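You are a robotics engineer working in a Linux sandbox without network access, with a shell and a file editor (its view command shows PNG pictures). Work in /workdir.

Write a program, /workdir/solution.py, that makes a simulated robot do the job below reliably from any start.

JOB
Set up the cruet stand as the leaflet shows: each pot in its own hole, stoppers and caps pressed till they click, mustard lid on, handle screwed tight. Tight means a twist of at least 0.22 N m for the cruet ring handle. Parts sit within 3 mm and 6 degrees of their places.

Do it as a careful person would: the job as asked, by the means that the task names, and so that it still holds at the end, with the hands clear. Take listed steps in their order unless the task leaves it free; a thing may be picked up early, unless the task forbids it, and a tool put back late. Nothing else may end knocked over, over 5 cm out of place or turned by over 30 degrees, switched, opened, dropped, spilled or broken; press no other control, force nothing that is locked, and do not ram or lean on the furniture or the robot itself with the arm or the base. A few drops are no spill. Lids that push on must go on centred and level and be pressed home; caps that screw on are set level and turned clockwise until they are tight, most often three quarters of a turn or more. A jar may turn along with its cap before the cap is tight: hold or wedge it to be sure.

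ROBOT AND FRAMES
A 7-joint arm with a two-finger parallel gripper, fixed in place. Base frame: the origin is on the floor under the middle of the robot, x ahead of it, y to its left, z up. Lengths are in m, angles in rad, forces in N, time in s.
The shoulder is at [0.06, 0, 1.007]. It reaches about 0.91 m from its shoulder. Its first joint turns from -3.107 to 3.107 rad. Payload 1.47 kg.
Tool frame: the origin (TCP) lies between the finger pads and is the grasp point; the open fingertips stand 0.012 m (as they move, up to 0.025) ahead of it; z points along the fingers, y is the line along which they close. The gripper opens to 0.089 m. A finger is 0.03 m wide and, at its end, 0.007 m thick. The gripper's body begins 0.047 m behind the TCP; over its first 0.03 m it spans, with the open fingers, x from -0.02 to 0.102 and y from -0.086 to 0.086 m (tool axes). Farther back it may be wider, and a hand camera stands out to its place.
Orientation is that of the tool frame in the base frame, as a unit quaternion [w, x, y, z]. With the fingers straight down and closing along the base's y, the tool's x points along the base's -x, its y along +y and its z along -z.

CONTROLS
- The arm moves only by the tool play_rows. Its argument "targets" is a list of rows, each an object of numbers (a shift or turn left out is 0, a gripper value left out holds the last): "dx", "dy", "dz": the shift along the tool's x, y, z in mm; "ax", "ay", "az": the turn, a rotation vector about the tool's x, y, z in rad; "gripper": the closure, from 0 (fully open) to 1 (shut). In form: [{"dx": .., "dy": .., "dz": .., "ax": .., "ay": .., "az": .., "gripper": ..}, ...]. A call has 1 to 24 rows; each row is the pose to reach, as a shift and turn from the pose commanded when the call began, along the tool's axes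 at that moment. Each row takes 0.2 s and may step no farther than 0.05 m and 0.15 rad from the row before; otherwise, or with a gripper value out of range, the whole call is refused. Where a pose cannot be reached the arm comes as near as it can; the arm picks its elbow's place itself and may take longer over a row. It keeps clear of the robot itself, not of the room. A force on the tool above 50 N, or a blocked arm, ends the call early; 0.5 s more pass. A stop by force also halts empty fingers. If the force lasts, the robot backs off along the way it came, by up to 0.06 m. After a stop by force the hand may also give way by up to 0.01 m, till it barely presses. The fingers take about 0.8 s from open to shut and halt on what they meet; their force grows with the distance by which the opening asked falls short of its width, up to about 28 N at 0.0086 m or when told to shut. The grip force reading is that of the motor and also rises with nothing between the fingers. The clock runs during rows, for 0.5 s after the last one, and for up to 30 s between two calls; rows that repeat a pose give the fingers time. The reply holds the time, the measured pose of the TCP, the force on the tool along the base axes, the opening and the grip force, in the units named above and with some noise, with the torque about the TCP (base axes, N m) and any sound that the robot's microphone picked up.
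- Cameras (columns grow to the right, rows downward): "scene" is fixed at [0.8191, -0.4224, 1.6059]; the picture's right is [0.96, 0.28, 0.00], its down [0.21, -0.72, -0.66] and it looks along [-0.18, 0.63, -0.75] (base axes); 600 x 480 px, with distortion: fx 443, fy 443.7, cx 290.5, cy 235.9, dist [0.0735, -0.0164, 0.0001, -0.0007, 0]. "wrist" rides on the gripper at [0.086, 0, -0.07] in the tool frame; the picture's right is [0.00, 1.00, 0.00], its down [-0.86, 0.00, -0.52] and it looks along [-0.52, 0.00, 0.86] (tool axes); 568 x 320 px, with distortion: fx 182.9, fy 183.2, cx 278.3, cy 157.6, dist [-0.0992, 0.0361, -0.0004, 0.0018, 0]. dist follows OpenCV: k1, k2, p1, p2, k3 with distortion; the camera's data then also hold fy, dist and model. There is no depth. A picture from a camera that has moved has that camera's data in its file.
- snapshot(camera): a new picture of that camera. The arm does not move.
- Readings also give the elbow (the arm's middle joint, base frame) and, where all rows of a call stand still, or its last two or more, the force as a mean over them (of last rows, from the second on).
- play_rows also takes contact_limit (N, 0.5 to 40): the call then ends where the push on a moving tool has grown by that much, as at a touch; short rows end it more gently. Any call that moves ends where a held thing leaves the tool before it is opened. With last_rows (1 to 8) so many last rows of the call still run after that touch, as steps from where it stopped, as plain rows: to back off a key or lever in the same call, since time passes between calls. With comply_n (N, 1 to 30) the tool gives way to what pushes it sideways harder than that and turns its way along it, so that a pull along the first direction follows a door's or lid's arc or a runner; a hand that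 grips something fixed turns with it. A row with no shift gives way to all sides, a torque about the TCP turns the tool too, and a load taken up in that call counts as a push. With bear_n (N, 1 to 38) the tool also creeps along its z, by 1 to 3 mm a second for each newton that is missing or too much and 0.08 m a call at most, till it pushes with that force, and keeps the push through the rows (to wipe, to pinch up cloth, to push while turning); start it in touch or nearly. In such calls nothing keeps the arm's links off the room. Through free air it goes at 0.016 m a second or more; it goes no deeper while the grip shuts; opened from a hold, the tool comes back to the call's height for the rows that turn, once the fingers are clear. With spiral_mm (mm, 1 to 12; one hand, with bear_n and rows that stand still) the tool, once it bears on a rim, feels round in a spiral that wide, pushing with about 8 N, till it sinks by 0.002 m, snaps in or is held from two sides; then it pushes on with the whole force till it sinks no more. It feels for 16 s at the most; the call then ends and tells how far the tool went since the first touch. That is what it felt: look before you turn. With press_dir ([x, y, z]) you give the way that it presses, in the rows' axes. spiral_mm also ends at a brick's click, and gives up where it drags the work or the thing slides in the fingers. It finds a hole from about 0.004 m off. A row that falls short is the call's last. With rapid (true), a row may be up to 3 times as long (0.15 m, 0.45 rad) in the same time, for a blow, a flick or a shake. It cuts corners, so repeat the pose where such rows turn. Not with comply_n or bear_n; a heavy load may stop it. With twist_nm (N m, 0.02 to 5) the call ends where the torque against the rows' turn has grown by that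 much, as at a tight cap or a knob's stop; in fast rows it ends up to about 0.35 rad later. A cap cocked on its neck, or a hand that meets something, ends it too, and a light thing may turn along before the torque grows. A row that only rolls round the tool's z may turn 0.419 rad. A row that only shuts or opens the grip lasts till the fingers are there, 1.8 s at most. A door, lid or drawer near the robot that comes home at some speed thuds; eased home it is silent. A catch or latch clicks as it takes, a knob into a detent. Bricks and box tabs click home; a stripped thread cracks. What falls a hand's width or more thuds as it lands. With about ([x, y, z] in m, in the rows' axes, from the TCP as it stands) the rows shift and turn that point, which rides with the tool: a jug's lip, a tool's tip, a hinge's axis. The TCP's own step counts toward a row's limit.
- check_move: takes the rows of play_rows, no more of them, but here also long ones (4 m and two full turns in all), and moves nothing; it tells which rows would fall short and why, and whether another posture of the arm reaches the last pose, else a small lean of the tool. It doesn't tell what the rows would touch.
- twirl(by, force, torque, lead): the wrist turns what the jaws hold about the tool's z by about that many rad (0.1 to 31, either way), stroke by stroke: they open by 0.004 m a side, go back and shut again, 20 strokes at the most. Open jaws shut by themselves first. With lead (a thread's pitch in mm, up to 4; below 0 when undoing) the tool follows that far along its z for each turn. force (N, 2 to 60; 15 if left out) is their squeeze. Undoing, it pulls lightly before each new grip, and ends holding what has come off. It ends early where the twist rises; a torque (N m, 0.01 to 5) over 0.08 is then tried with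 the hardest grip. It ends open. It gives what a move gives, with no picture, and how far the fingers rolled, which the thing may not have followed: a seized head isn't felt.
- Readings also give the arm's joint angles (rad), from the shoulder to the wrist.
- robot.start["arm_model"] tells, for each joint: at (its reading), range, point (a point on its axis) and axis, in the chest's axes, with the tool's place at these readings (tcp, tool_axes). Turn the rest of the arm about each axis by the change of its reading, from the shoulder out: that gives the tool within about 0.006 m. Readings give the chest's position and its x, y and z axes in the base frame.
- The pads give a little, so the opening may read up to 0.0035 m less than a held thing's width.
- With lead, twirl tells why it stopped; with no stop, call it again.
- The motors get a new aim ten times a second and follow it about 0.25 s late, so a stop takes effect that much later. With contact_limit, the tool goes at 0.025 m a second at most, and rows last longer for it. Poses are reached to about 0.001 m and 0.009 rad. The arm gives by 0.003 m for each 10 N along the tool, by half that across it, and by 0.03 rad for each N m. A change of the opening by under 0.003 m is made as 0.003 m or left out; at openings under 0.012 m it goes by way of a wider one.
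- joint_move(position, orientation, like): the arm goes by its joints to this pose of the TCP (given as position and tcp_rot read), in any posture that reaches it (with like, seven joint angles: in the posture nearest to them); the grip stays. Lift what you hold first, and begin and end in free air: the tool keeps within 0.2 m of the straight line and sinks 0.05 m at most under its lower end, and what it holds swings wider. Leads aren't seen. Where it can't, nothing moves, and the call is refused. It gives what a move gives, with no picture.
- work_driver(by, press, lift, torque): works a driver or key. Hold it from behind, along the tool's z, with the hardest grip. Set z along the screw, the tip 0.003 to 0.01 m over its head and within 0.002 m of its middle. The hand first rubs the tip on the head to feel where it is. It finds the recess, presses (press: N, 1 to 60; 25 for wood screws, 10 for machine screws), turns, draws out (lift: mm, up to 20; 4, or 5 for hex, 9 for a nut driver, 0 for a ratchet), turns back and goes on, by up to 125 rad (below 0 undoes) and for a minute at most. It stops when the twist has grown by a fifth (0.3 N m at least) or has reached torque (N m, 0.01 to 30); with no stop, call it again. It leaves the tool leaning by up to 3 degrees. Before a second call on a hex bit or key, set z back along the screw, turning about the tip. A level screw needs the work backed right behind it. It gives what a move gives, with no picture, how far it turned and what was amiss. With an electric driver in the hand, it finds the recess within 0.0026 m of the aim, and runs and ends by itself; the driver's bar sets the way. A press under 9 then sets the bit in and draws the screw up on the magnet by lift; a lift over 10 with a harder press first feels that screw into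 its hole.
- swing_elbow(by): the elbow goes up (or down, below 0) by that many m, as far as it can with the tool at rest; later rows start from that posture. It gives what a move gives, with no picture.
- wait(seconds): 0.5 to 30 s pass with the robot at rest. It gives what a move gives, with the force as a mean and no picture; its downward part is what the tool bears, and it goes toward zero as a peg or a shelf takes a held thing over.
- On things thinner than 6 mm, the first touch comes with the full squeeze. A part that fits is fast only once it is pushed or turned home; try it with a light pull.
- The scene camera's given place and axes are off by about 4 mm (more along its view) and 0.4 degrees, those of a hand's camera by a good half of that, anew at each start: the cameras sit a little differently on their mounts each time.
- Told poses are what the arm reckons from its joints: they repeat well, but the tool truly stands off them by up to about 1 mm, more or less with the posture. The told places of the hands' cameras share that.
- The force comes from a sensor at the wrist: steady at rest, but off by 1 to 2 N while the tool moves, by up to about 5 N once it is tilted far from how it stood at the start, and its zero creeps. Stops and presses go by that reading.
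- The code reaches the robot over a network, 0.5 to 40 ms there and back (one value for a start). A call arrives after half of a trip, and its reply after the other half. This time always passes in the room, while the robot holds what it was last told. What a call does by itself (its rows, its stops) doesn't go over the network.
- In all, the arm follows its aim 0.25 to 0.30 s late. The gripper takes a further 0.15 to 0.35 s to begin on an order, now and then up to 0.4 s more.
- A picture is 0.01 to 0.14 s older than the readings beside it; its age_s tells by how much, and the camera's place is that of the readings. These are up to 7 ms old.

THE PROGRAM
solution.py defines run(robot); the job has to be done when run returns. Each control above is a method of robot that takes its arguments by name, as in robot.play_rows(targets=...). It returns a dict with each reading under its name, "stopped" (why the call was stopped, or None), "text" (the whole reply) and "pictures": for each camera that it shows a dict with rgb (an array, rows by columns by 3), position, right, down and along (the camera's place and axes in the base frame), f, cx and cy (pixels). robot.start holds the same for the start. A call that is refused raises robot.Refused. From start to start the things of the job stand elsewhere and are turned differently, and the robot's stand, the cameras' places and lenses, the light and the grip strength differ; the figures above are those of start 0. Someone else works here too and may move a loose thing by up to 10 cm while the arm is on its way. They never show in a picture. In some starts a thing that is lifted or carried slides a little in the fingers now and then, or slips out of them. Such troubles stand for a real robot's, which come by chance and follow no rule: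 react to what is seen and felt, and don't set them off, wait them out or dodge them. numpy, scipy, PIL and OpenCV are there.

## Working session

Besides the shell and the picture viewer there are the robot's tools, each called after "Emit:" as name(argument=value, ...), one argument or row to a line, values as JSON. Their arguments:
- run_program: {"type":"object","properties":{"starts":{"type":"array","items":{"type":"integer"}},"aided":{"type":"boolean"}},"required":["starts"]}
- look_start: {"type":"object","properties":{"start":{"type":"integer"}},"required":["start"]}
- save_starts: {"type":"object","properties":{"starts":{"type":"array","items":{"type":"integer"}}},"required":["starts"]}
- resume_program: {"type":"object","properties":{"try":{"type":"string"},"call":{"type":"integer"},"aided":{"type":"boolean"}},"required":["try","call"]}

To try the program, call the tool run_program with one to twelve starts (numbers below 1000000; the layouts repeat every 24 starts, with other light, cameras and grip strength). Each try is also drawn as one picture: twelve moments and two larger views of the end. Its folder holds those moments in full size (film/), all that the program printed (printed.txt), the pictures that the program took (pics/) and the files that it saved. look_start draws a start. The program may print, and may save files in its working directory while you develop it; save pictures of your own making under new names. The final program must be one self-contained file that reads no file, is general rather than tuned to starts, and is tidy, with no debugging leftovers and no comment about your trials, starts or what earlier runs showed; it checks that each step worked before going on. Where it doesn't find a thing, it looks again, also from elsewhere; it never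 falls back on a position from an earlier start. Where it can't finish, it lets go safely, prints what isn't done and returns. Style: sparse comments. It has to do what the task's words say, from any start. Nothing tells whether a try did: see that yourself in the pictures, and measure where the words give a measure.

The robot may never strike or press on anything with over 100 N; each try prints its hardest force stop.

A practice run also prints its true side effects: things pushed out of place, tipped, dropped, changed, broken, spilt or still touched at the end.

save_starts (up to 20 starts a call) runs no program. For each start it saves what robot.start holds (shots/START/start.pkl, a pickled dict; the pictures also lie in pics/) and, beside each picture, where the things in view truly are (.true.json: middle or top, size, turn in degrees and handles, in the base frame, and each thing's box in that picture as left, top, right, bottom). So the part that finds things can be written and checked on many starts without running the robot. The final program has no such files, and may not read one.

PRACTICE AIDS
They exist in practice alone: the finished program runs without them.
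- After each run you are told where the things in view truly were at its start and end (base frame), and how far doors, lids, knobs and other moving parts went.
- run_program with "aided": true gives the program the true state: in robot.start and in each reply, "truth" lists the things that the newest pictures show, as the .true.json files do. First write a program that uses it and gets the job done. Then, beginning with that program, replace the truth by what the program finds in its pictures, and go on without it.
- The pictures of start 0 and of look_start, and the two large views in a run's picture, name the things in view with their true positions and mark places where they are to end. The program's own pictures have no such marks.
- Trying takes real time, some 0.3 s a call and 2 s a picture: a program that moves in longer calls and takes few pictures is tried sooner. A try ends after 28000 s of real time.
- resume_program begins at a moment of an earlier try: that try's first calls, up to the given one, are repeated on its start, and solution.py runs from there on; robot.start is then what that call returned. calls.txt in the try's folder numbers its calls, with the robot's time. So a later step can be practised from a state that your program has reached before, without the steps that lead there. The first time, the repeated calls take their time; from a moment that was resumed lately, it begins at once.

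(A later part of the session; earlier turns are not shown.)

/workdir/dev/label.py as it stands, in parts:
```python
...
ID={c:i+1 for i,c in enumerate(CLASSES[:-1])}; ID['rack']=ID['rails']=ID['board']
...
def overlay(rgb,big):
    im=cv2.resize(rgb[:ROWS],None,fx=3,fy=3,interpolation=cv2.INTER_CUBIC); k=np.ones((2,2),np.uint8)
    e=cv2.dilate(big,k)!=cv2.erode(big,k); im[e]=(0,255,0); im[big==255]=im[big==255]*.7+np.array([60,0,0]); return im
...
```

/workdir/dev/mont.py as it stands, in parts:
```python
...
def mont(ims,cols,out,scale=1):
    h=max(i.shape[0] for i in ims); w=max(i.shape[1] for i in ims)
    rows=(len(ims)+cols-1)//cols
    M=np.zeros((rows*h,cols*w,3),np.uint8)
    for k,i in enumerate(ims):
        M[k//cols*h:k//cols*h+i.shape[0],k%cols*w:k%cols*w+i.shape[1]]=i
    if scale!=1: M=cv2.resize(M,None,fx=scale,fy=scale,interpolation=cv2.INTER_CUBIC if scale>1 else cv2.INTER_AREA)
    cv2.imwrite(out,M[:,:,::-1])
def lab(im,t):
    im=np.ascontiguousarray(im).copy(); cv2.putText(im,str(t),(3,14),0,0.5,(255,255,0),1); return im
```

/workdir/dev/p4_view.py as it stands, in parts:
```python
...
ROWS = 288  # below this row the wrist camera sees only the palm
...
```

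```bash
cd /workdir; cat dev/p5_fit.py dev/mk2.py
```

```text
from p4_view import *  # DEV


# ---------------------------------------------------------------- finding things in pictures

PIXEL = 1 / 183
FREE = np.array([0.03, 0.03, 0.03, 1.0, 1.0, 1.0])  # how far a pose may stray: x, y, z and the three turns
FLAT = np.array([0.03, 0.03, 1e-5, 1e-4, 1e-4, 1.0])


def nearest(thing, origins, rays, limit=np.inf, rounds=3):
    """How far along each ray it passes closest to the thing, and how close."""
    half, rows = KINDS[thing.kind].bound, np.arange(len(rays))
    t, limit = ((thing.middle - origins) * rays).sum(-1), np.reshape(limit, (-1, 1))
    for count in [int(9 + half / 0.004) if half < 0.15 else 25] + [7] * rounds:
        ts = np.clip(t[:, None] + np.linspace(-half, half, count), 0.02, limit)
        d = thing.distance(origins[..., None, :] + rays[:, None] * ts[..., None])
        k = d.argmin(1)
        t, half = ts[rows, k], 2 * half / (count - 1)
    return t, d[rows, k]


def on_marks(thing, origins, rays):
    """The same for the edges of the thing's marks, with the way out of the mark."""
    x, y, z, radius, facing = np.array(KINDS[thing.kind].marks).T
    towards = (rays @ thing.axis)[:, None]
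    centres = apply(thing.T, np.c_[x, y, z] * MM) - origins[..., None, :]
    t = (centres @ thing.axis) / np.where(np.abs(towards) < 1e-3, 1e-3, towards)
    off = rays[:, None] * t[..., None] - centres
    d = np.where((towards * facing < -0.12) & (t > 0), norm(off) - radius * MM, 1.0)
    rows, k = np.arange(len(rays)), d.argmin(1)
    out = unit(off[rows, k])
    out = out - thing.axis * (out * rays).sum(-1, keepdims=True) / np.where(np.abs(towards) < 0.1, 1, towards)
    return np.maximum(t[rows, k], 0.02), d[rows, k] / norm(out), unit(out)


def passes(thing, origin, rays, margin):
    to = thing.middle - origin
    return (rays @ to > 0) & (norm(np.cross(rays, to)) < KINDS[thing.kind].bound + margin) | (norm(to) < KINDS[thing.kind].bound)


def hidden(origin, rays, t, others):
    covered = np.zeros(len(rays), bool)
    for other in others:
        near = passes(other, origin, rays, 0.003) & ~covered
        if other.kind not in BOARDS and near.any():
            along, d = nearest(other, origin, rays[near], t[near] - 4 * MM, 1)
            covered[near] = d < 0.5 * MM + along * PIXEL
    return covered


class Edges:
    """The rays along a thing's outline and marks in some views, and the pose that it is expected near."""

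    def __init__(self, thing, views, others, leeway=FREE, axes=np.eye(3), most=150):
        self.thing, self.views, self.leeway, self.axes, self.anchor = thing, views, leeway, axes, thing.T
        found = [np.zeros((0, 6))]
        for (i, view), mark in itertools.product(enumerate(views), range(1 + bool(KINDS[thing.kind].marks))):
            own, sharpness = view.outline('mark' if mark else thing.label)
            origin, rays = view.T[:3, 3], own @ view.T[:3, :3].T
            keep = np.flatnonzero(passes(thing, origin, rays, 0.008))
            keep = keep[np.linspace(0, len(keep) - 1, min(len(keep), most)).astype(int)]
            if len(keep):
                t = (on_marks if mark else nearest)(thing, origin, rays[keep])[0]
                keep = keep[~hidden(origin, rays[keep], t, others)]
                weight = np.minimum(sharpness[keep] / 0.5, 1) ** 2 * min(1, 30 / (len(keep) + 1))
                found.append(np.c_[own[keep], weight, np.tile([i, mark], (len(keep), 1))])
        found = np.vstack(found)
        self.own, self.weight, self.index, self.mark = found[:, :3], found[:, 3], found[:, 4].astype(int), found[:, 5] > 0

    def equations(self, scale):
        """Weighted misses in pixels, and how they change with the thing's pose and with the camera's mount."""
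        cameras = np.array([view.T for view in self.views])[self.index]
        R, origins = cameras[:, :3, :3], cameras[:, :3, 3]
        rays = (R @ self.own[..., None])[..., 0]
        thing, mark = self.thing, self.mark
        t, d, out = np.zeros(len(rays)), np.zeros(len(rays)), np.zeros_like(rays)
        t[~mark], d[~mark] = nearest(thing, origins[~mark], rays[~mark])
        out[~mark] = slope(thing.distance, (origins + rays * t[:, None])[~mark])
        if mark.any():
            t[mark], d[mark], out[mark] = on_marks(thing, origins[mark], rays[mark])
        out -= rays * (out * rays).sum(-1, keepdims=True)
        self.miss = d / (t * PIXEL)
        root = np.sqrt(self.weight) * (norm(out) > 0.25) / (1 + (self.miss / scale) ** 2) / 0.4
        out, arm = unit(out) * (root / (t * PIXEL))[:, None], rays * t[:, None]
        by_pose = -np.hstack([out @ self.axes, np.cross(origins + arm - thing.middle, out) @ self.axes])
        by_mount = np.hstack([(v[:, None] @ R)[:, 0] for v in (out, np.cross(arm, out))])
        return self.miss * root, by_pose, by_mount

    def strayed(self):
        anchor = Thing(self.thing.kind, self.anchor)
        return np.r_[(self.thing.middle - anchor.middle) @ self.axes, rotvec((self.thing.T @ inv(anchor.T))[:3, :3]) @ self.axes]

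    def shift(self, step):
        middle, R = self.thing.middle, rot(self.axes @ step[3:])
        self.thing.T = frame(R, middle + self.axes @ step[:3] - R @ middle) @ self.thing.T


def fit(edges, scales=(6, 4, 3, 2, 1.5, 1.2, 1.2), mount=None, slack=(0.004,) * 3 + (0.006,) * 3):
    """Moves the things, and the camera's mount if given, till their outlines match; gives the poses' uncertainty."""
    prior = np.concatenate([e.leeway for e in edges] + [[1e-7] * 6 if mount is None else slack]) ** -2.0
    for scale in scales:
        off = np.zeros(6) if mount is None else np.r_[mount[:3, 3], rotvec(mount[:3, :3])]
        H, g = np.diag(prior), prior * np.concatenate([e.strayed() for e in edges] + [off])
        for i, e in enumerate(edges):
            miss, by_pose, by_mount = e.equations(scale)
            J, own = np.hstack([by_pose, by_mount]), np.r_[6 * i:6 * i + 6, -6:0]
            H[np.ix_(own, own)] += J.T @ J
            g[own] += J.T @ miss
        damping = np.tile([0.004] * 3 + [0.12] * 3, len(edges) + 1) ** -2.0
        step = -np.linalg.solve(H + np.diag(damping), g).reshape(-1, 6)
        for e, own in zip(edges, step):
            e.shift(own * (1.3 if scale > 1.5 else 1))
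        if mount is not None:
            mount[:] = mount @ frame(rot(step[-1, 3:]), step[-1, :3])
    return np.sqrt(np.linalg.inv(H).diagonal()).reshape(-1, 6)


class Patch:
    """Pixels round a thing in some views, to tell how well a pose explains them."""

    def __init__(self, thing, views, others, across=30):
        self.parts, bound = [], KINDS[thing.kind].bound
        shell = thing.middle + bound * unit(np.array(list(itertools.product((-1, 0, 1), repeat=3)), float))
        for view in views:
            uv = np.clip(view.project(shell)[0], 0, np.array(view.size[::-1]) - 1)
            low, high = uv.min(0), uv.max(0)
            step = max(1, np.sqrt(np.prod(high - low)) / across)
            uv = np.round(np.mgrid[low[0]:high[0]:step, low[1]:high[1]:step].reshape(2, -1).T)
            (share, free), marks = view.share(thing.label, uv), view.share('mark', uv)[0]
            origin, rays = view.T[:3, 3], view.rays(uv) @ view.T[:3, :3].T
            free &= passes(thing, origin, rays, 0)
            if free.any():
                t = nearest(thing, origin, rays[free], rounds=1)[0]
                free[free] = (share[free] > 0.5) | ~hidden(origin, rays[free], t, others)
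            self.parts.append((origin, rays[free], share[free], (marks * share)[free]))

    def overlaps(self, thing):
        """For each view the area that model and picture share, and the area that either covers."""
        sums = np.zeros((len(self.parts), 2))
        for total, (origin, rays, share, marks) in zip(sums, self.parts):
            if len(rays):
                layers = [(nearest(thing, origin, rays, rounds=2), share, 1)]
                if KINDS[thing.kind].marks:
                    layers.append((on_marks(thing, origin, rays), marks, 1.5))
                for (t, d, *_), seen, weight in layers:
                    model = np.clip(0.5 - d / (t * PIXEL), 0, 1)
                    total += weight * np.array([np.minimum(model, seen).sum(), np.maximum(model, seen).sum()])
        return sums

    def agreement(self, thing):
        shared, either = self.overlaps(thing).sum(0)
        return shared / (either + 3)


class Votes:
    """A grid over the table that tells where the views agree on a class."""
    CELL = 0.01

    def __init__(self, views, centre, half, height):
        self.corner = np.r_[centre[:2] - half, TABLE + self.CELL / 2]
        counts = np.round(np.array([2 * half, 2 * half, height]) / self.CELL).astype(int)
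        grid = self.corner + self.CELL * np.moveaxis(np.indices(counts), 0, -1)
        self.views, self.pixels = views, []
        for view in views:
            uv, inside = view.project(grid)
            u, v = np.moveaxis(np.round(uv * inside[..., None]).astype(np.int32), -1, 0)
            self.pixels.append((v * view.size[1] + u, inside & view.open[v, u]))

    def of(self, label):
        total, count, best = 0, 0, 0
        for view, (pixel, free) in zip(self.views, self.pixels):
            share = view.maps[label].ravel()[pixel] * free / np.float32(255)
            total, count, best = total + share, count + free, np.maximum(best, share)
        return (total - best) / np.maximum(count - 1, 1).astype(np.float32) * (count > 1)

    def spots(self, kind, most):
        """Likely poses, standing on the table for the big things and upright at some height for the parts."""
        size, votes = KINDS[kind], self.of(Thing(kind, None).label)
        if size.bound < 0.1:
            score, yaws = ndimage.gaussian_filter(votes, size.bound / 2.2 / self.CELL, mode='constant'), None
        else:
            skin = size.skin[np.linspace(0, len(size.skin) - 1, 260).astype(int)] + UP * 0.016 * (kind == 'gallery')
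            padded, (nx, ny, nz) = np.pad(np.moveaxis(votes, 2, 0), ((0, 0), (25, 25), (25, 25))), votes.shape
            yaws = np.arange(0, 360, 7.5) * DEG
            cells = np.round(apply(turn_z(yaws), skin) / self.CELL + [25, 25, -0.45]).astype(int)
            score = np.dstack([sum(padded[min(k, nz - 1), i:i + nx, j:j + ny] for i, j, k in c) for c in cells]) / len(skin)
        found = []
        while len(found) < most and score.max() > 0.04:
            i, j, k = np.unravel_index(score.argmax(), score.shape)
            p = self.corner + self.CELL * np.array([i, j, k])
            if yaws is None:
                found.append(frame(p=p - UP * size.height / 2))
            else:
                found.append(frame(rot(UP * yaws[k]), [p[0], p[1], TABLE + 0.016 * (kind == 'gallery')]))
            r = int(np.ceil(size.radius * (1.3 if yaws is None else 0.9) / self.CELL))
            score[max(i - r, 0):i + r + 1, max(j - r, 0):j + r + 1] = 0
        return found


def guesses(kind, T):
    """Poses about the same middle from which to start fitting."""
    quarters = turn_z(np.arange(4) * 90 * DEG)
    if kind == 'leaflet':
        return [T]
    if KINDS[kind].bound > 0.1:
        return T @ quarters
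    lying = turn_z(np.arange(8) * 45 * DEG) @ frame(rot([90 * DEG, 0, 0]))
    ends = turn_z(np.arange(3) * 60 * DEG) if kind == 'handle' else frame(rot([[0, 0, 0], [np.pi, 0, 0]]))
    centre = frame(p=UP * KINDS[kind].height / 2)
    return T @ centre @ np.concatenate([ends, lying]) @ inv(centre)


def leeway_of(kind):
    if kind == 'gallery':
        return np.array([0.03, 0.03, 0.01, 0.08, 0.08, 1.0])
    return FLAT if KINDS[kind].bound > 0.1 else FREE


def refine(thing, views, others, leeway=None, **options):
    edges = Edges(thing, views, others, leeway_of(thing.kind) if leeway is None else leeway, **options)
    return fit([edges], (3, 2, 1.5, 1.2, 1.2))[0]


def identify(kinds, T, views, others):
    """The thing of one of the kinds that best explains the views near T, and how well it does."""
    tries = [Thing(kind, guess) for kind in kinds for guess in guesses(kind, T)]
    patch = Patch(tries[0], views, others)
    edges = Edges(tries[0], views, others, leeway_of(kinds[0]), most=40)
    for thing in tries:
        edges.thing, edges.anchor = thing, thing.T
        fit([edges], (10, 6, 4, 3, 2, 2))
    tries = sorted(tries, key=patch.agreement)[-3:]
    for thing in tries:
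        refine(thing, views, others, most=80)
    patch = Patch(tries[-1], views, others, 45)
    return max(((thing, patch.agreement(thing)) for thing in tries), key=lambda pair: pair[1])
from label import *
from p5_fit import *
import glob,sys,time,copy
def oriented(k,t):
    c=np.array(t['centre'],float); ct=np.cos(t['tilt']*DEG); E=t['foot_top_z'][1]-t['foot_top_z'][0]; out=[]; b=np.arccos(abs(ct))*.9999
    for be in b*np.sin(np.linspace(-1,1,61)*np.pi/2):
        for sg in (1,-1):
            R=rot(UP*t['yaw']*DEG)@rot([0,be,0])@rot([sg*np.arccos(np.clip(ct/np.cos(be),-1,1)),0,0])
            if abs(np.abs(R[2])@t['size']-E)>0.003 or k=='handle' and (sg<0 and ct<.5 or abs(be)>.6): continue
            if any(norm(o.T[:3,:3]-R).max()<.03 if k in('handle','gallery') else norm(o.axis-R[:,2])<.03 for o in out): continue
            out.append(Thing(k,frame(R,c-R[:,2]*KINDS[k].height/2)))
    return out
def instances(S):
    inst={}; last=S[-1]['seen']; skip=set()
    for i,s in enumerate(S):
        seen=dict(S[8]['seen'] if i<8 else s['seen'])
        for k in('gboard','pboard','leaflet','rack','rails'):
            if k in last: seen[k]=last[k]
        for k,v in seen.items():
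            for t in v:
                for key,e in inst.items():
                    if key[0]==k and np.abs(np.subtract(key[1],t['centre'])).max()<0.0011 and abs(key[2]-t['tilt'])<2: e['idx'].append(i); break
                else: inst[(k,tuple(t['centre']),t['tilt'])]=dict(k=k,t=t,idx=[i])
    for e in inst.values():
        if e['idx'][0]>0: skip|={e['idx'][0]}
        if e['idx'][-1]<len(S)-1: skip|={e['idx'][-1]}
        e['th'],e['ok']=truth_thing(e['k'],e['t'])
    return list(inst.values()),skip
def useful(th,V,idx,n):
    sc=[]
    for i in idx:
        uv,ins=V[i].project(th.middle[None]); d=norm(th.middle-V[i].T[:3,3])
        if V[i].share(th.label,uv,ins)[1][0]: sc.append((d*(1+(norm(uv[0]-[284,140])/200)**2),i))
    return [V[i] for d,i in sorted(sc)[:n]]
if __name__=='__main__':
  net=Segmenter(pickle.load(open(sys.argv[1],'rb')))
  for r in sorted(glob.glob('../runs/011_start[371]*')+glob.glob('../runs/012_start*'))[int(sys.argv[2])::2]:
    S=pickle.load(open(r+'/shots.pkl','rb')); name=r.split('/')[-1]; t0=time.time(); mount=np.eye(4)
    V=[View(s,net(s['rgb'][:ROWS]),s['T'],s['width'],mount) for s in S]; I,skip=instances(S); I=[e for e in I if len(e['idx'])>1]
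    for e in I: e['idx']=[i for i in e['idx'] if i not in skip]; e['T0']=e['th'].T
    oth=lambda e:[o['th'] for o in I if o is not e and len(set(o['idx'])&set(e['idx']))>len(e['idx'])/2]
    def edges(e,lee,n=14):
        E=Edges(e['th'],useful(e['th'],V,e['idx'],n*(2 if e['k'] in('foot','gallery') else 1)),oth(e),np.array(lee),most=60); E.anchor=e['T0']; return E
    def lee(e):
        if e['ok'] and e['k']!='handle': return [4e-4,4e-4,2e-4,.002,.002,.006] if e['k']!='leaflet' else [1e-3]*3+[.01]*3
        return [4e-4]*3+([.03,.03,.03] if e['t']['tilt']<88 else [.01,.01,.01])
    for sc in ((8,6,4,3),(2,1.5,1.2)):
        fit([E for E in (edges(e,lee(e)) for e in I if e['ok'] and e['k'] not in('leaflet',)) if len(E.own)],sc,mount)
    msg=[]
    for e in I:
        if not e['ok']:
            k=e['th'].kind; views=useful(e['th'],V,e['idx'],10); H=oriented(k,e['t'])
            if not H or not views: msg.append(f'NONE {k}'); continue
            P=Patch(H[0],views,oth(e),40); sc=np.array([P.agreement(h) for h in H]); b=H[sc.argmax()]
            far=[s for s,h in zip(sc,H) if angle_between(h.axis*[1,1,0],b.axis*[1,1,0])>1.4]
            e['th']=b; e['T0']=b.T; e.update({'done':1} if sc.max()>.45 or e['t']['tilt']>85 else {}); msg.append('%s/%d %.2f(%.2f)'%(k,e['t']['tilt'],sc.max(),max(far+[0])))
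    Es=[E for E in (edges(e,lee(e)) for e in I if e['ok'] or 'done' in e) if len(E.own)]; fit(Es,(3,2,1.5,1.2),mount)
    print(name,np.round(mount[:3,3]*1e3,1),np.round(rotvec(mount[:3,:3])*1e3,1),'med %.2f'%np.median(np.abs(np.concatenate([E.miss for E in Es]))),*msg,flush=True)
    own=[]
    for i,(s,v) in enumerate(zip(S,V)):
        f=f'../data/{name}_{i:03d}.lab.png'
        if i in skip:
            if os.path.exists(f): os.remove(f)
            own.append(None); continue
        here=[e for e in I if i in e['idx']]
        if len(sys.argv)>3:
            v.told=v.T; v.mount=np.eye(4); ths=[e['th'] for e in here]
            Es=[E for E in (Edges(Thing(t.kind,t.T),[v],[o for o in ths if o is not t],np.full(6,1e-6),most=60) for t in ths if t.kind!='leaflet') if len(E.own)]
            if Es: fit(Es,(2,1.5,1.2),v.mount,slack=[3e-4]*3+[.0015]*3)
        own.append(v.mount.copy())
        cv2.imwrite(f,render(v,[(e['th'],0) if e['ok'] or 'done' in e else (Thing('blob',frame(p=e['t']['centre'])),KINDS[e['th'].kind].bound+.003) for e in here],s['rgb']))
    pickle.dump(dict(mount=mount,own=own,I=[dict(k=e['th'].kind,T=e['th'].T,T0=e['T0'],t=e['t'],idx=e['idx']) for e in I]),open(r+'/fitted.pkl','wb'))
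```

```bash
cd /workdir; cat dev/label.py dev/truth.py dev/train.py dev/e4.py dev/devlog.py dev/t2.py
```

```text
"""Renders 3x labels: id (0 other, 1.. CLASSES), +32 mark, 255 ignore"""
from truth import *
from p4_view import *
ID={c:i+1 for i,c in enumerate(CLASSES[:-1])}; ID['rack']=ID['rails']=ID['board']
_rays={}
def all_rays(v):
    key=(round(v.lens[0,0],2),round(v.lens[0,2],2),round(v.dist[0],4))
    if key not in _rays:
        if len(_rays)>1: _rays.clear()
        uv=np.stack(np.meshgrid(np.arange(-1,569),np.arange(-1,ROWS+1)),-1).reshape(-1,2)
        r=v.rays(uv).reshape(ROWS+2,570,3).astype('f')
        _rays[key]=unit(cv2.resize(r,None,fx=3,fy=3,interpolation=cv2.INTER_LINEAR)[3:-3,3:-3]).astype('f')
    return _rays[key]
def trace(th,o,d,grow=0):
    K=KINDS[th.kind]; Ti=inv(th.T); o=apply(Ti,o); c=np.array([0,0,K.height/2])-o
    cw=Ti[:3,:3].T@c; b=d@cw.astype('f'); disc=b*b-c@c+(K.bound+grow+0.002)**2
    idx=np.nonzero((disc>0)&(b+np.sqrt(np.maximum(disc,0))>0))[0]
    out=np.full(len(d),np.inf); mark=np.zeros(len(d),bool)
    if not len(idx): return out,mark
    dl=d[idx]@Ti[:3,:3].T; s=np.sqrt(disc[idx]); t=np.maximum(b[idx]-s,0.01); far=b[idx]+s
    with np.errstate(all='ignore'):
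        z0=(-grow-.001-o[2])/dl[:,2]; z1=(K.height+grow+.001-o[2])/dl[:,2]
    t=np.maximum(t,np.minimum(z0,z1)); far=np.minimum(far,np.maximum(z0,z1))
    act=np.nonzero(t<far)[0]; hit=np.zeros(len(t),bool)
    for k in range(120):
        if not len(act): break
        e=K.shape(o+dl[act]*t[act,None])-grow
        h=e<1e-5; hit[act[h]]=True; t[act]+=np.where(h,0,e+(3e-5 if k<20 else 3e-4))
        act=act[~h&(t[act]<far[act])]
    out[idx[hit]]=t[hit]; p=o+dl[hit]*t[hit,None]
    if th.kind in('rack','rails'): m=p[:,2]>0.0085
    else:
        m=np.zeros(len(p),bool)
        for x,y,z,r,f in K.marks: m|=(np.hypot(p[:,0]-x*MM,p[:,1]-y*MM)<r*MM)&(np.abs(p[:,2]-z*MM)<0.0004)
    mark[idx[hit]]=m
    return out,mark
def shade(things,o,d):
    best=np.full(len(d),np.inf); ids=np.zeros(len(d),np.uint8)
    for th,grow in things:
        t,m=trace(th,o,d,grow); w=t<best; best[w]=t[w]
        ids[w]=255 if grow else ID[th.kind]+32*m[w]
    return ids
def render(v,things,rgb):
    """things: (Thing, grow); grow>0 marks an ignored hull"""
    R=all_rays(v); T=v.T; Rm=T[:3,:3].T.astype('f'); o=T[:3,3]
    ids=shade(things,o,R[1::3,1::3].reshape(-1,3)@Rm).reshape(ROWS,568)
    k=np.ones((3,3),np.uint8); edge=cv2.dilate(ids,k)!=cv2.erode(ids,k)
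    big=np.repeat(np.repeat(ids,3,0),3,1); e3=np.repeat(np.repeat(edge,3,0),3,1)
    big[e3]=shade(things,o,R[e3]@Rm)
    g=rgb[:ROWS].max(2); dark=g<0.33*np.percentile(g,90)
    hand=~v.open; other=hand&cv2.erode(dark.astype(np.uint8),k).astype(bool)&(((ids&31)<=ID['leaflet'])|(cv2.erode(hand.astype(np.uint8),np.ones((13,13)))>0)&((ids&31)!=ID['pepper'])&(ids!=255))
    big[np.repeat(np.repeat(hand,3,0),3,1)]=255; big[np.repeat(np.repeat(other,3,0),3,1)]=0
    return big
PAL=np.zeros((256,3),np.uint8); PAL[1:15]=[(60,90,160),(200,200,200),(120,120,120),(170,110,50),(0,255,255),(255,220,0),(255,140,0),(255,255,255),(130,0,200),(255,0,255),(0,200,0),(255,0,0),(255,170,170),(0,120,255)]; PAL[33:47]=PAL[1:15]//2+[0,100,0]; PAL[255]=(40,0,0)
def overlay(rgb,big):
    im=cv2.resize(rgb[:ROWS],None,fx=3,fy=3,interpolation=cv2.INTER_CUBIC); k=np.ones((2,2),np.uint8)
    e=cv2.dilate(big,k)!=cv2.erode(big,k); im[e]=(0,255,0); im[big==255]=im[big==255]*.7+np.array([60,0,0]); return im
KINDS['blob']=Kind(lambda p:norm(p),0,0.0)
def truth_thing(k,t):
    """(Thing, exact?) from a truth record"""
    k={'gboard':'rails','pboard':'rack'}.get(k,k); c=np.array(t['centre'],float); R=rot(UP*t['yaw']*DEG); ok=True
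    if k=='handle': R=R@rot([t['tilt']*DEG,0,0]); ok=abs(t['foot_top_z'][1]-t['foot_top_z'][0]-0.025-0.125*abs(R[2,2]))<0.004 and t['tilt']>60 or t['tilt']==0
    elif t['tilt']>=179: R=R@rot([np.pi,0,0])
    elif t['tilt']>1: ok=False
    if k in('foot','rack','rails','leaflet'): c[2]=TABLE+KINDS[k].height/2
    return Thing(k,frame(R,c-R[:,2]*KINDS[k].height/2)),ok
from p3_arm import *
import pickle
NAMES={'cruet stand foot':'foot','cruet spacer sleeve':'sleeve','cruet gallery plate':'gallery','stoneware oil cruet':'oil','stoneware vinegar cruet':'vinegar','china salt pot':'salt','china pepper pot':'pepper','stoneware mustard pot':'mustard','mustard pot lid':'lid','cruet stopper':'stopper','shaker cap':'cap','cruet ring handle':'handle','cruet gallery board':'rails','cruet pot board':'rack','cruet stand leaflet':'leaflet'}
def quat_pose(r):
    w,x,y,z=r['tcp_rot']; return frame(Rotation.from_quat([x,y,z,w]).as_matrix(),r['position'])
import os,sys
os.environ['OPENBLAS_NUM_THREADS']='1'; os.environ['OMP_NUM_THREADS']='1'
import numpy as np,cv2,glob,pickle,time,multiprocessing as mp
from scipy.linalg.blas import sgemm
cv2.setNumThreads(0)
NC=15; CH=(24,32,48,48); CROP=96; F=np.float32
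def shapes():
    L=[(3,3,12,CH[0]),(3,3,CH[0],CH[0])]
    for a,b in zip(CH,CH[1:]): L+=[(4*a,b),(3,3,b,b),(3,3,b,b)]
    for a,b in list(zip(CH,CH[1:]))[::-1]: L+=[(b,4*a),(3,3,a,a)]
    return L+[(3,3,CH[0],CH[0]),(CH[0],4*(NC+1))]
def views(flat):
    out=[];i=0
    for s in shapes():
        n=int(np.prod(s)); out.append((flat[i:i+n].reshape(s),flat[i+n:i+n+s[-1]])); i+=n+s[-1]
    return out
NP=sum(int(np.prod(s))+s[-1] for s in shapes())
def fold(x):
    n,h,w,c=x.shape; return x.reshape(n,h//2,2,w//2,2,c).transpose(0,1,3,2,4,5).reshape(n,h//2,w//2,4*c)
def unfold(x):
    n,h,w,c=x.shape; return x.reshape(n,h,w,2,2,c//4).transpose(0,1,3,2,4,5).reshape(n,2*h,2*w,c//4)
def padflat(x):
    n,h,w,c=x.shape; m=w+2; P=np.zeros((n*(h+1)*(w+1)+2*m,c),F); P[m:-m].reshape(n,h+1,w+1,c)[:,:h,:w]=x; return P
def shiftconv(P,W,shape,flip=False):
    n,h,w,_=shape; m=w+2; M=len(P)-2*m; out=np.empty((M,W.shape[2 if flip else 3]),F)
    for k in range(9):
        i,j=divmod(k,3); o=((i-1)*(w+1)+j-1)*(-1 if flip else 1)+m
        sgemm(1.0,W[i,j].T,P[o:o+M].T,beta=float(k>0),c=out.T,overwrite_c=1,trans_a=flip)
    return out.reshape(n,h+1,w+1,-1)[:,:h,:w]
class Tape:
    def __init__(s,W,G): s.W,s.G,s.i,s.saved=W,G,0,[]
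    def conv(s,x):
        w,b=s.W[s.i]; s.i+=1; P=padflat(x); y=shiftconv(P,w,x.shape)+b; np.maximum(y,0,out=y); s.saved.append((P,y)); return y
    def mix(s,x):
        w,b=s.W[s.i]; s.i+=1; s.saved.append(x); y=x.reshape(-1,x.shape[-1])@w; y+=b; return y.reshape(x.shape[:3]+(-1,))
    def bconv(s,g,need=True):
        s.i-=1; w,b=s.W[s.i]; gw,gb=s.G[s.i]; P,y=s.saved.pop(); D=padflat(g*(y>0)); wd=g.shape[2]; m=wd+2; M=len(P)-2*m; d=D[m:-m]
        gb+=np.ones(M,F)@d
        for k in range(9):
            i,j=divmod(k,3); o=(i-1)*(wd+1)+j-1+m; gw[i,j]+=P[o:o+M].T@d
        if need: return shiftconv(D,w,g.shape,True)
    def bmix(s,g):
        s.i-=1; w,b=s.W[s.i]; gw,gb=s.G[s.i]; x=s.saved.pop(); d=g.reshape(-1,g.shape[-1]); gw+=x.reshape(len(d),-1).T@d; gb+=np.ones(len(d),F)@d
        return (d@w.T).reshape(x.shape)
def step(W,G,x,lab,wt):
    """lab: (n,h/2,w/2,4,9) sub-pixel ids, wt: (n,h/2,w/2,4)"""
    t=Tape(W,G); x=t.conv(t.conv(fold(x))); sk=[]
    for _ in range(3): sk.append(x); x=t.mix(fold(x)); x=x+t.conv(t.conv(x))
    while sk: x=unfold(t.mix(x))+sk.pop(); x=x+t.conv(x)
    y=t.mix(t.conv(x)); shp=y.shape; y=np.ascontiguousarray(y.reshape(-1,NC+1).T); lab=lab.reshape(-1,9); wt=wt.ravel(); N=len(wt)
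    z=y[:NC]; z-=z.max(0); np.maximum(z,-40,out=z); np.exp(z,out=z); z/=z.sum(0); y[NC]=0.5+0.5*np.tanh(y[NC]/2)
    ar=np.arange(N); c=np.minimum(lab[:,4]&31,NC-1); loss=float(wt@-np.log(z[c,ar]+1e-7))
    mixed=np.nonzero((lab!=lab[:,4:5]).any(1)&(wt>0))[0]; pure=np.ones(N,F); pure[mixed]=0
    z[c,ar]-=pure; y[NC]-=pure*(lab[:,4]>=32)
    for k in range(9): l=lab[mixed,k]; z[l&31,mixed]-=1/9; y[NC,mixed]-=(l>=32)/9
    sq=float((y[:,mixed]**2).sum()); y*=wt; y[np.abs(y)<1e-9]=0
    g=t.bconv(t.bmix(np.ascontiguousarray(y.T).reshape(shp)))
    for _ in range(3): g=g+t.bconv(g); sk.append(g); g=t.bmix(fold(g))
    for _ in range(3): g=g+t.bconv(t.bconv(g)); g=unfold(t.bmix(g))+sk.pop()
    t.bconv(t.bconv(g),False)
    return np.array([loss,wt.sum(),sq,len(mixed)])
PICK=np.array([0,.3,.3,1.2,1.2,1.5,1,1.2,1.2,1.2,1.6,.9,.9,1.6,1.8])
def crops(files,rng,per=6):
    while True:
        f=files[rng.integers(len(files))]; im=cv2.imread(f); big=cv2.imread(f[:-4]+'.lab.png',0); ids=big[1::3,1::3]; H,Wd=ids.shape
        cls=np.where(ids==255,0,ids&31).astype(np.uint8); cnt=np.bincount(cls.ravel(),minlength=NC); pr=PICK*np.minimum(1,cnt/150)*(1+(cnt>900)*.6)+1e-6
        for _ in range(per):
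            if rng.random()<.75 and pr.max()>.01:
                v,u=np.nonzero(cls==rng.choice(NC,p=pr/pr.sum()))
                if not len(v): continue
                k=rng.integers(len(v)); cu,cv=u[k]+rng.uniform(-22,22),v[k]+rng.uniform(-22,22)
            else: cu,cv=rng.uniform(0,Wd),rng.uniform(0,H)
            if rng.random()<.35:
                sc=np.exp(rng.uniform(-.5,.25)); a=rng.uniform(0,6.3); M=sc*np.array([[np.cos(a),-np.sin(a)],[np.sin(a),np.cos(a)]]); o=np.array([cu,cv])-M@[47.5,47.5]
                x=cv2.warpAffine(im,np.c_[M,o],(CROP,CROP),flags=cv2.INTER_CUBIC|cv2.WARP_INVERSE_MAP,borderMode=cv2.BORDER_REFLECT)
                l=cv2.warpAffine(big,np.c_[M,3*o+1-M@[1,1]],(3*CROP,3*CROP),flags=cv2.INTER_NEAREST|cv2.WARP_INVERSE_MAP,borderValue=255)
            else:
                u0,v0=int(np.clip(cu-48,0,Wd-CROP)),int(np.clip(cv-48,0,H-CROP)); x=im[v0:v0+CROP,u0:u0+CROP]; l=big[3*v0:3*(v0+CROP),3*u0:3*(u0+CROP)]
                if rng.random()<.5: x,l=x[:,::-1],l[:,::-1]
                if rng.random()<.6: k=rng.integers(4); x,l=np.rot90(x,k),np.rot90(l,k)
            x=np.ascontiguousarray(x).astype(F); l=np.ascontiguousarray(l)
            if rng.random()<.35: x=cv2.GaussianBlur(x,(0,0),rng.uniform(.3,.9))
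            elif rng.random()<.15: x=np.maximum(x+(x-cv2.GaussianBlur(x,(0,0),1))*rng.uniform(0,.8),0)
            sat=np.exp(rng.normal(0,.12)); M=np.diag(np.exp(rng.normal(0,.05,3)+rng.normal(0,.035)*np.array([1,0,-1])+rng.normal(0,.17)))@(sat*np.eye(3)+(1-sat)/3)
            x=np.maximum(cv2.transform(x,M),0)
            if rng.random()<.25: x*=np.exp(cv2.resize((rng.normal(0,.15,(3,3,1))+rng.normal(0,.06,(3,3,1))*[1,0,-.7]).astype(F),(CROP,CROP),interpolation=cv2.INTER_CUBIC))
            x=128*(x/128)**F(np.exp(rng.normal(0,.09)))
            if rng.random()<.5: x+=rng.standard_normal((CROP,CROP,3 if rng.random()<.5 else 1),F)*F(rng.uniform(0,4))
            x=np.sqrt(np.clip(x,0,255))/3-F(3.3)
            c=np.ascontiguousarray(l[1::3,1::3]); ign=cv2.dilate(l,np.ones((3,3),np.uint8))[1::3,1::3]==255
            p=np.where((c==255)|((c&31)<3),0,c).astype(np.uint8); k=np.ones((5,5),np.uint8); near=cv2.dilate(p,k)!=cv2.erode(p,k)
            wt=np.where(ign,0,np.where(near,4,np.where((p&31)>4,2,1))).astype(F)
            yield x,fold(l.reshape(CROP,3,CROP,3).transpose(0,2,1,3).reshape(1,CROP,CROP,9))[0],fold(wt[None,...,None])[0]
def work(me,nw,files,flat,grads,bar,steps,lr0,out):
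    rng=np.random.default_rng(int(time.time())+me); src=crops(files,rng); buf=[next(src) for _ in range(300)]
    W=views(flat); G=views(grads[me]); m=np.zeros(NP,F); v=np.zeros(NP,F); m2=np.zeros(NP,F); st=0; t0=time.time(); decay=np.zeros(NP,F)
    for w,b in views(decay): w[:]=0.03
    for it in range(1,steps+1):
        grads[me]=0
        for _ in range(8//nw):
            B=[]
            for _ in range(2): k=rng.integers(len(buf)); B.append(buf[k]); buf[k]=next(src)
            st=st+step(W,G,*map(np.stack,zip(*B)))
        bar.wait(); g=grads.sum(0)/F(16*CROP*CROP); bar.wait()
        n=np.sqrt(g@g); ref=n if it==1 else .98*ref+.02*min(n,3*ref); g*=F(min(1,2*ref/n))
        m+=F(.1)*(g-m); v+=F(.01)*(g*g-v); lr=lr0*min(1,it/200)*min(1,(1.005-it/steps)/.6)
        upd=(m/F(1-.9**it))/(np.sqrt(v/F(1-.99**it))+F(1e-8)); m2+=F(.05)*(g-m2)
        for (u,_),(n_,_) in list(zip(views(upd),views(F(.95)*m2+F(.05)*g)))[:-1]:
            X=n_.reshape(-1,n_.shape[-1]); tr=X.shape[0]>X.shape[1]; X=X.T if tr else X; X=X/(np.linalg.norm(X)+F(1e-12))
            for _ in range(5): A=X@X.T; X=F(3.4445)*X+(F(-4.775)*A+F(2.0315)*(A@A))@X
            u[:]=((X.T if tr else X)*F(.25*np.sqrt(X.shape[1]))).reshape(u.shape)
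        flat-=F(lr)*(upd+decay*flat)
        if me==0 and (it%500==0 or it==steps):
            print(it,'loss %.4f edge %.4f'%(st[0]/st[1],st[2]/st[3]),'%.0fs'%(time.time()-t0),flush=True); st=0
            pickle.dump([(w.copy(),b.copy()) for w,b in W],open(out+'.tmp','wb')); os.replace(out+'.tmp',out)
if __name__=='__main__':
    out,steps,lr0,nw=sys.argv[1],int(sys.argv[2]),float(sys.argv[3]),int(sys.argv[4]); rng=np.random.default_rng(0)
    flat=np.zeros(NP,F)
    for k,(w,b) in enumerate(views(flat)): w[:]=rng.normal(0,np.sqrt((1.3 if w.ndim==4 else .6)/np.prod(w.shape[:-1])),w.shape)
    if len(sys.argv)>5:
        for (w,b),(w0,b0) in zip(views(flat),pickle.load(open(sys.argv[5],'rb'))): w[:]=w0; b[:]=b0
    files=[f for f in glob.glob('/workdir/data/*.png') if not f.endswith('.lab.png') and os.path.exists(f[:-4]+'.lab.png')]; print(NP,'params',len(files),'pictures',flush=True)
    grads=np.frombuffer(mp.RawArray('f',nw*NP),F).reshape(nw,NP); bar=mp.Barrier(nw)
    P=[mp.Process(target=work,args=(i,nw,files,flat,grads,bar,steps,lr0,out)) for i in range(nw)]
    [p.start() for p in P]; [p.join() for p in P]
from truth import *
def ball(r): return Kind(lambda p: norm(p-[0,0,r])-r,2*r,r)
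for k in list(TURNED)+['handle']: KINDS['~'+k]=ball(KINDS[k].bound)
KINDS['slab']=Kind(lambda p: box(p,(0,0,100),(2000,2000,100)),0.2,3)
def run(robot):
    rng=np.random.default_rng(int(os.getcwd().split('start')[-1]))
    things=[Thing('slab',frame(p=[0,0,TABLE]))]; A=Arm(robot,things); seen={}; shots=[]
    def upd(tr):
        new={}
        for t in tr:
            if t['name'] in NAMES: new.setdefault(NAMES[t['name']],[]).append(t)
        for k,v in new.items():
            if k in('cap','stopper') and len(v)==1 and len(seen.get(k,[]))==2:
                i=np.argmin([norm(np.subtract(t['centre'],v[0]['centre'])) for t in seen[k]]); seen[k][i]=v[0]
            elif k in('cap','stopper') and len(v)==1 and len(seen.get(k,[]))==1 and norm(np.subtract(seen[k][0]['centre'],v[0]['centre']))>0.02: seen[k].append(v[0])
            else: seen[k]=v
    def world():
        out=[]
        for k,v in seen.items():
            for t in v:
                c=np.array(t['centre']); R=rot(UP*t['yaw']*DEG)
                if k in('gboard','pboard'): out.append(Thing('board',frame(R,[c[0],c[1],TABLE+0.012])))
                elif k in('foot','gallery','leaflet') or t['tilt']<2: out.append(Thing(k,frame(R,c-UP*KINDS[k].height/2)))
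                else: out.append(Thing('~'+k,frame(p=c-UP*KINDS[k].bound)))
        if 'leaflet' not in seen:
            c=np.array(seen['gboard'][0]['centre'])+[.145,.19,0] if 'gboard' in seen else np.array(seen['gallery'][0]['centre'])+[.08,.16,0]
            for s in (-.03,.03): out.append(Thing('leaflet',frame(rot(-UP*45*DEG),[c[0]+s,c[1]-s,TABLE])))
        things[:]=out
    def snap(tag):
        s=robot.snapshot(camera='wrist'); d=dict(s['pictures']['wrist']); upd(s['truth'])
        d.update(tag=tag,T=A.T.copy(),q=A.q.copy(),width=A.width,truth=s['truth'],seen={k:list(v) for k,v in seen.items()}); shots.append(d)
    upd(robot.start['truth'])
    T=A.T.copy(); T[2,3]=max(T[2,3],1.09); A.line(T)
    for az,side in [(a,-1) for a in (85,55,25)]+[(a,1) for a in (-20,10,40)]:
        az=(az+rng.uniform(-4,4))*DEG
        A.travel(frame(tool_rot(az+side*np.pi/2,-10*DEG),[0.06,0,1.12]+0.53*level(np.array(az)))); snap('survey')
    for x,y,z,yw,tl in ((.42,.22,1.07,0,10),(.5,.15,1.06,45,10),(.55,.2,1.05,50,15)):
        try: A.travel(frame(tool_rot(yw*DEG,tl*DEG),[x,y,z])); snap('leaflet')
        except Trouble as e: log(e)
        if 'leaflet' in seen: break
    world()
    targets=[t for t in things if t.kind not in('board','leaflet')]; targets+=[t for t in targets if t.kind=='foot']
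    targets.sort(key=lambda t:-heading(t.middle))
    p=robot.start['pictures']['wrist']; M=inv(quat_pose(robot.start))@frame(np.array([p['right'],p['down'],p['along']]).T,p['position'])
    for t in targets:
        if rng.random()<0.6: A.grip(rng.choice([0.0888,0.0888,0.07,0.058,0.05,0.042,0.035,0.02]))
        big=t.kind in('foot','gallery'); dirs=[]
        for j in range(4):
            n=60; d=(rng.uniform(0.17,0.28) if big else (0.22,0.17,0.14,0.13)[j]*rng.uniform(.85,1.15))+np.abs(rng.normal(0,0.03,n))
            tilt=rng.choice([0,0,0,-25,-12,12,25,42])*DEG+rng.normal(0,.15,n)*(rng.random(n)<.6); tilt[-15:]=rng.uniform(.3,.8,15)
            R=np.array([tool_rot(y,tl) for y,tl in zip(rng.uniform(0,7,n),tilt)])
            ray=unit(np.c_[rng.normal(0,.2,n),rng.uniform(-.4,.25,n),np.ones(n)])
            T=frame(R,t.middle-(R@apply(M,ray*d[:,None])[...,None])[...,0])
            q,ok=A.chain.postures(T); ok&=A.gaps(q,A.body())>0.022
            v=unit(t.middle-(T@M)[:,:3,3])
            cost=np.abs(q-A.q).max(1)*.5+rng.random(n)+np.where(ok,0,99)+np.arange(n)//45*1.0+d*4
            for u in dirs: cost+=2*(angle_between(v,u)<.5)
            i=np.argmin(cost)
            if not ok[i]: log('no view',t.kind); continue
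            try: A.travel(T[i],q[i])
            except Trouble as e:
                log('TROUBLE',e); print('trouble',e)
                if 'stopped' in str(e): pickle.dump(shots,open('shots.pkl','wb')); return
                continue
            dirs.append(v[i]); snap(t.kind); world()
    pickle.dump(shots,open('shots.pkl','wb'))
import os,sys,time,numpy as np
np.set_printoptions(precision=4,suppress=True,linewidth=220)
_f=None
def log(*a):
    global _f
    if _f is None: _f=open('log.txt','a',buffering=1) if '/runs/' in os.getcwd() else sys.stdout
    print(*a,file=_f)
def log_reply(name,args,r):
    extra=[l[:160] for l in r['text'].split('\n') if not l.startswith(('clock','position','tcp_rot','ft_force','moment','gripper_w','grasp_f','joint','elbow','chest','mean'))]
    a={k:v for k,v in args.items() if k not in('targets','position','orientation','like')}
    if 'targets' in args: a['n']=len(args['targets']); a['to']=[round(v,3 if k[0] in 'ag' else 1) for k,v in args['targets'][-1].items()]
    if 'like' in args:
        d=np.abs(np.array(args['like'])-r['joint angles']).max()
        if d>0.1: a['offlike']=round(d,2)
    log('    .',r['clock'],name,a,r['position'],r['ft_force'],r['gripper_width'],*extra)
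from label import *
from mont import *
import glob,sys,time
net=Segmenter(pickle.load(open(sys.argv[1],'rb')))
def colour(m):
    P=np.stack([m[c] for c in CLASSES[:-1]],-1)/255.; im=P@PAL[1:15]; k=m['mark'][...,None]/255.
    return (im*(1-.6*k)+k*[0,90,0]).clip(0,255).astype(np.uint8)
if __name__=='__main__':
    f=sorted(glob.glob('../data/*.lab.png'))[int(sys.argv[2])::170]; ims=[]
    for x in f[:6]:
        im=cv2.imread(x[:-8]+'.png'); t=time.time(); m=net(im); ims+=[im,colour(m)]
    print(time.time()-t); mont(ims,4,'../view/a.png',.8)
```

```bash
cd /workdir/dev; export OPENBLAS_NUM_THREADS=1; time (python3 mk2.py ../nets/n2.pkl 0 own > /tmp/m0.txt 2>&1 & python3 mk2.py ../nets/n2.pkl 1 own > /tmp/m1.txt 2>&1; wait); cat /tmp/m0.txt /tmp/m1.txt; cat mont.py
```

```text
011_start15 [-1.3 -0.2 -3.6] [-3.3 -2.3 -3.8] med 0.58 sleeve/90 0.48(0.48) gallery/4 0.89(0.77) stopper/92 0.88(0.69) handle/98 0.59(0.00)
011_start7 [-0.9 -2.3 -0.9] [-1.   0.1 -2.5] med 0.53 mustard/18 0.84(0.61)
012_start242 [ 2.6  0.7 -0.5] [-4.7  2.5 -0.8] med 0.49 oil/90 0.88(0.64) pepper/90 0.61(0.55)
012_start249 [0.9 0.1 0.3] [-2.6  3.5 -2. ] med 0.47 vinegar/90 0.90(0.62) mustard/19 0.84(0.59)
012_start254 [-0.8  0.6 -3.1] [-2.4  2.4 -1.1] med 0.52 mustard/90 0.61(0.46) cap/18 0.77(0.73)
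012_start257 [-2.1  0.6 -5.9] [-5.5  4.2  3.3] med 0.49 salt/57 0.42(0.28) lid/25 0.87(0.73)
012_start259 [ 0.9 -0.5 -1.9] [0.4 1.1 4.2] med 0.51 vinegar/90 0.88(0.62) salt/62 0.23(0.18) lid/25 0.90(0.73) handle/90 0.62(0.00)
012_start262 [ 0.6 -0.9  2.1] [-1.9  3.7  1.3] med 0.53 gallery/4 0.88(0.74) mustard/90 0.49(0.41) cap/26 0.81(0.76)
011_start3 [ 2.   1.8 -1.3] [-8.6  4.8  2.1] med 0.54 gallery/4 0.88(0.79) vinegar/90 0.88(0.59) cap/22 0.80(0.75)
012_start240 [-0.1 -1.2  3.1] [-2.2  0.5  1.4] med 0.44 sleeve/20 0.53(0.45) oil/90 0.91(0.64) vinegar/90 0.87(0.62) salt/90 0.73(0.69) cap/19 0.80(0.78)
012_start248 [-2.4 -1.4 -2.5] [ 0.1 -1.3 -3.3] med 0.49 vinegar/90 0.92(0.62) salt/90 0.73(0.68) pepper/90 0.66(0.62) mustard/16 0.83(0.62) cap/23 0.83(0.80)
012_start252 [ 1.   1.1 -0.3] [5.5 2.  1.9] med 0.45 sleeve/23 0.56(0.47) gallery/4 0.91(0.77) oil/90 0.87(0.57) vinegar/90 0.90(0.66) pepper/90 0.69(0.66) cap/22 0.83(0.80)
012_start256 [-1.   0.3  1.4] [-5.2  7.1 -0.9] med 0.50 pepper/64 0.55(0.38) cap/25 0.77(0.71) handle/90 0.67(0.00)
012_start258 [ 0.  -1.4 -0.8] [ 1.5  0.9 -0.2] med 0.48 oil/90 0.89(0.63) vinegar/90 0.87(0.60) mustard/17 0.87(0.60) stopper/92 0.90(0.68)
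012_start261 [0.6 0.6 0.2] [-3.5 -1.3  2.5] med 0.48 sleeve/90 0.09(0.09) gallery/4 0.88(0.81) vinegar/90 0.90(0.63) salt/90 0.72(0.69) cap/18 0.79(0.78)
import pickle,cv2,numpy as np,sys
def mont(ims,cols,out,scale=1):
    h=max(i.shape[0] for i in ims); w=max(i.shape[1] for i in ims)
    rows=(len(ims)+cols-1)//cols
    M=np.zeros((rows*h,cols*w,3),np.uint8)
    for k,i in enumerate(ims):
        M[k//cols*h:k//cols*h+i.shape[0],k%cols*w:k%cols*w+i.shape[1]]=i
    if scale!=1: M=cv2.resize(M,None,fx=scale,fy=scale,interpolation=cv2.INTER_CUBIC if scale>1 else cv2.INTER_AREA)
    cv2.imwrite(out,M[:,:,::-1])
def lab(im,t):
    im=np.ascontiguousarray(im).copy(); cv2.putText(im,str(t),(3,14),0,0.5,(255,255,0),1); return im
real	3m59.777s
user	7m32.013s
sys	0m1.477s
```

```bash
cd /workdir/dev; cat > t3.py <<'E'
from label import *
from mont import *
import glob,sys
# close-up crops per class with label outlines
kinds=sys.argv[1].split(','); rng=np.random.default_rng(int(sys.argv[2])); n=int(sys.argv[3])
fs=sorted(glob.glob('../data/*.lab.png')); ims=[]
for k in kinds:
    got=0
    for f in rng.permutation(fs):
        big=cv2.imread(f,0); m=((big&31)==ID[k])&(big!=255)
        if m.sum()<9*{'sleeve':900,'cap':700,'stopper':500,'lid':800}.get(k,1800): continue
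        v,u=np.nonzero(m); c=[int(np.median(u)),int(np.median(v))]; h=int(max(np.ptp(u),np.ptp(v))*.6)
        if h>200: continue
        im=cv2.imread(f[:-8]+'.png'); g=(255*(im/255.)**.7).astype(np.uint8)
        o=overlay(g,big); r=cv2.resize(g[:ROWS],None,fx=3,fy=3,interpolation=cv2.INTER_CUBIC)
        for x in (r,o): ims.append(cv2.resize(cv2.getRectSubPix(x,(2*h,2*h),tuple(c)),(220,220)))
        got+=1
        if got==n: break
mont(ims,8,'../view/a.png')
E
python3 t3.py sleeve,salt,pepper,mustard,handle 0 4
```

```text
(no output)
```

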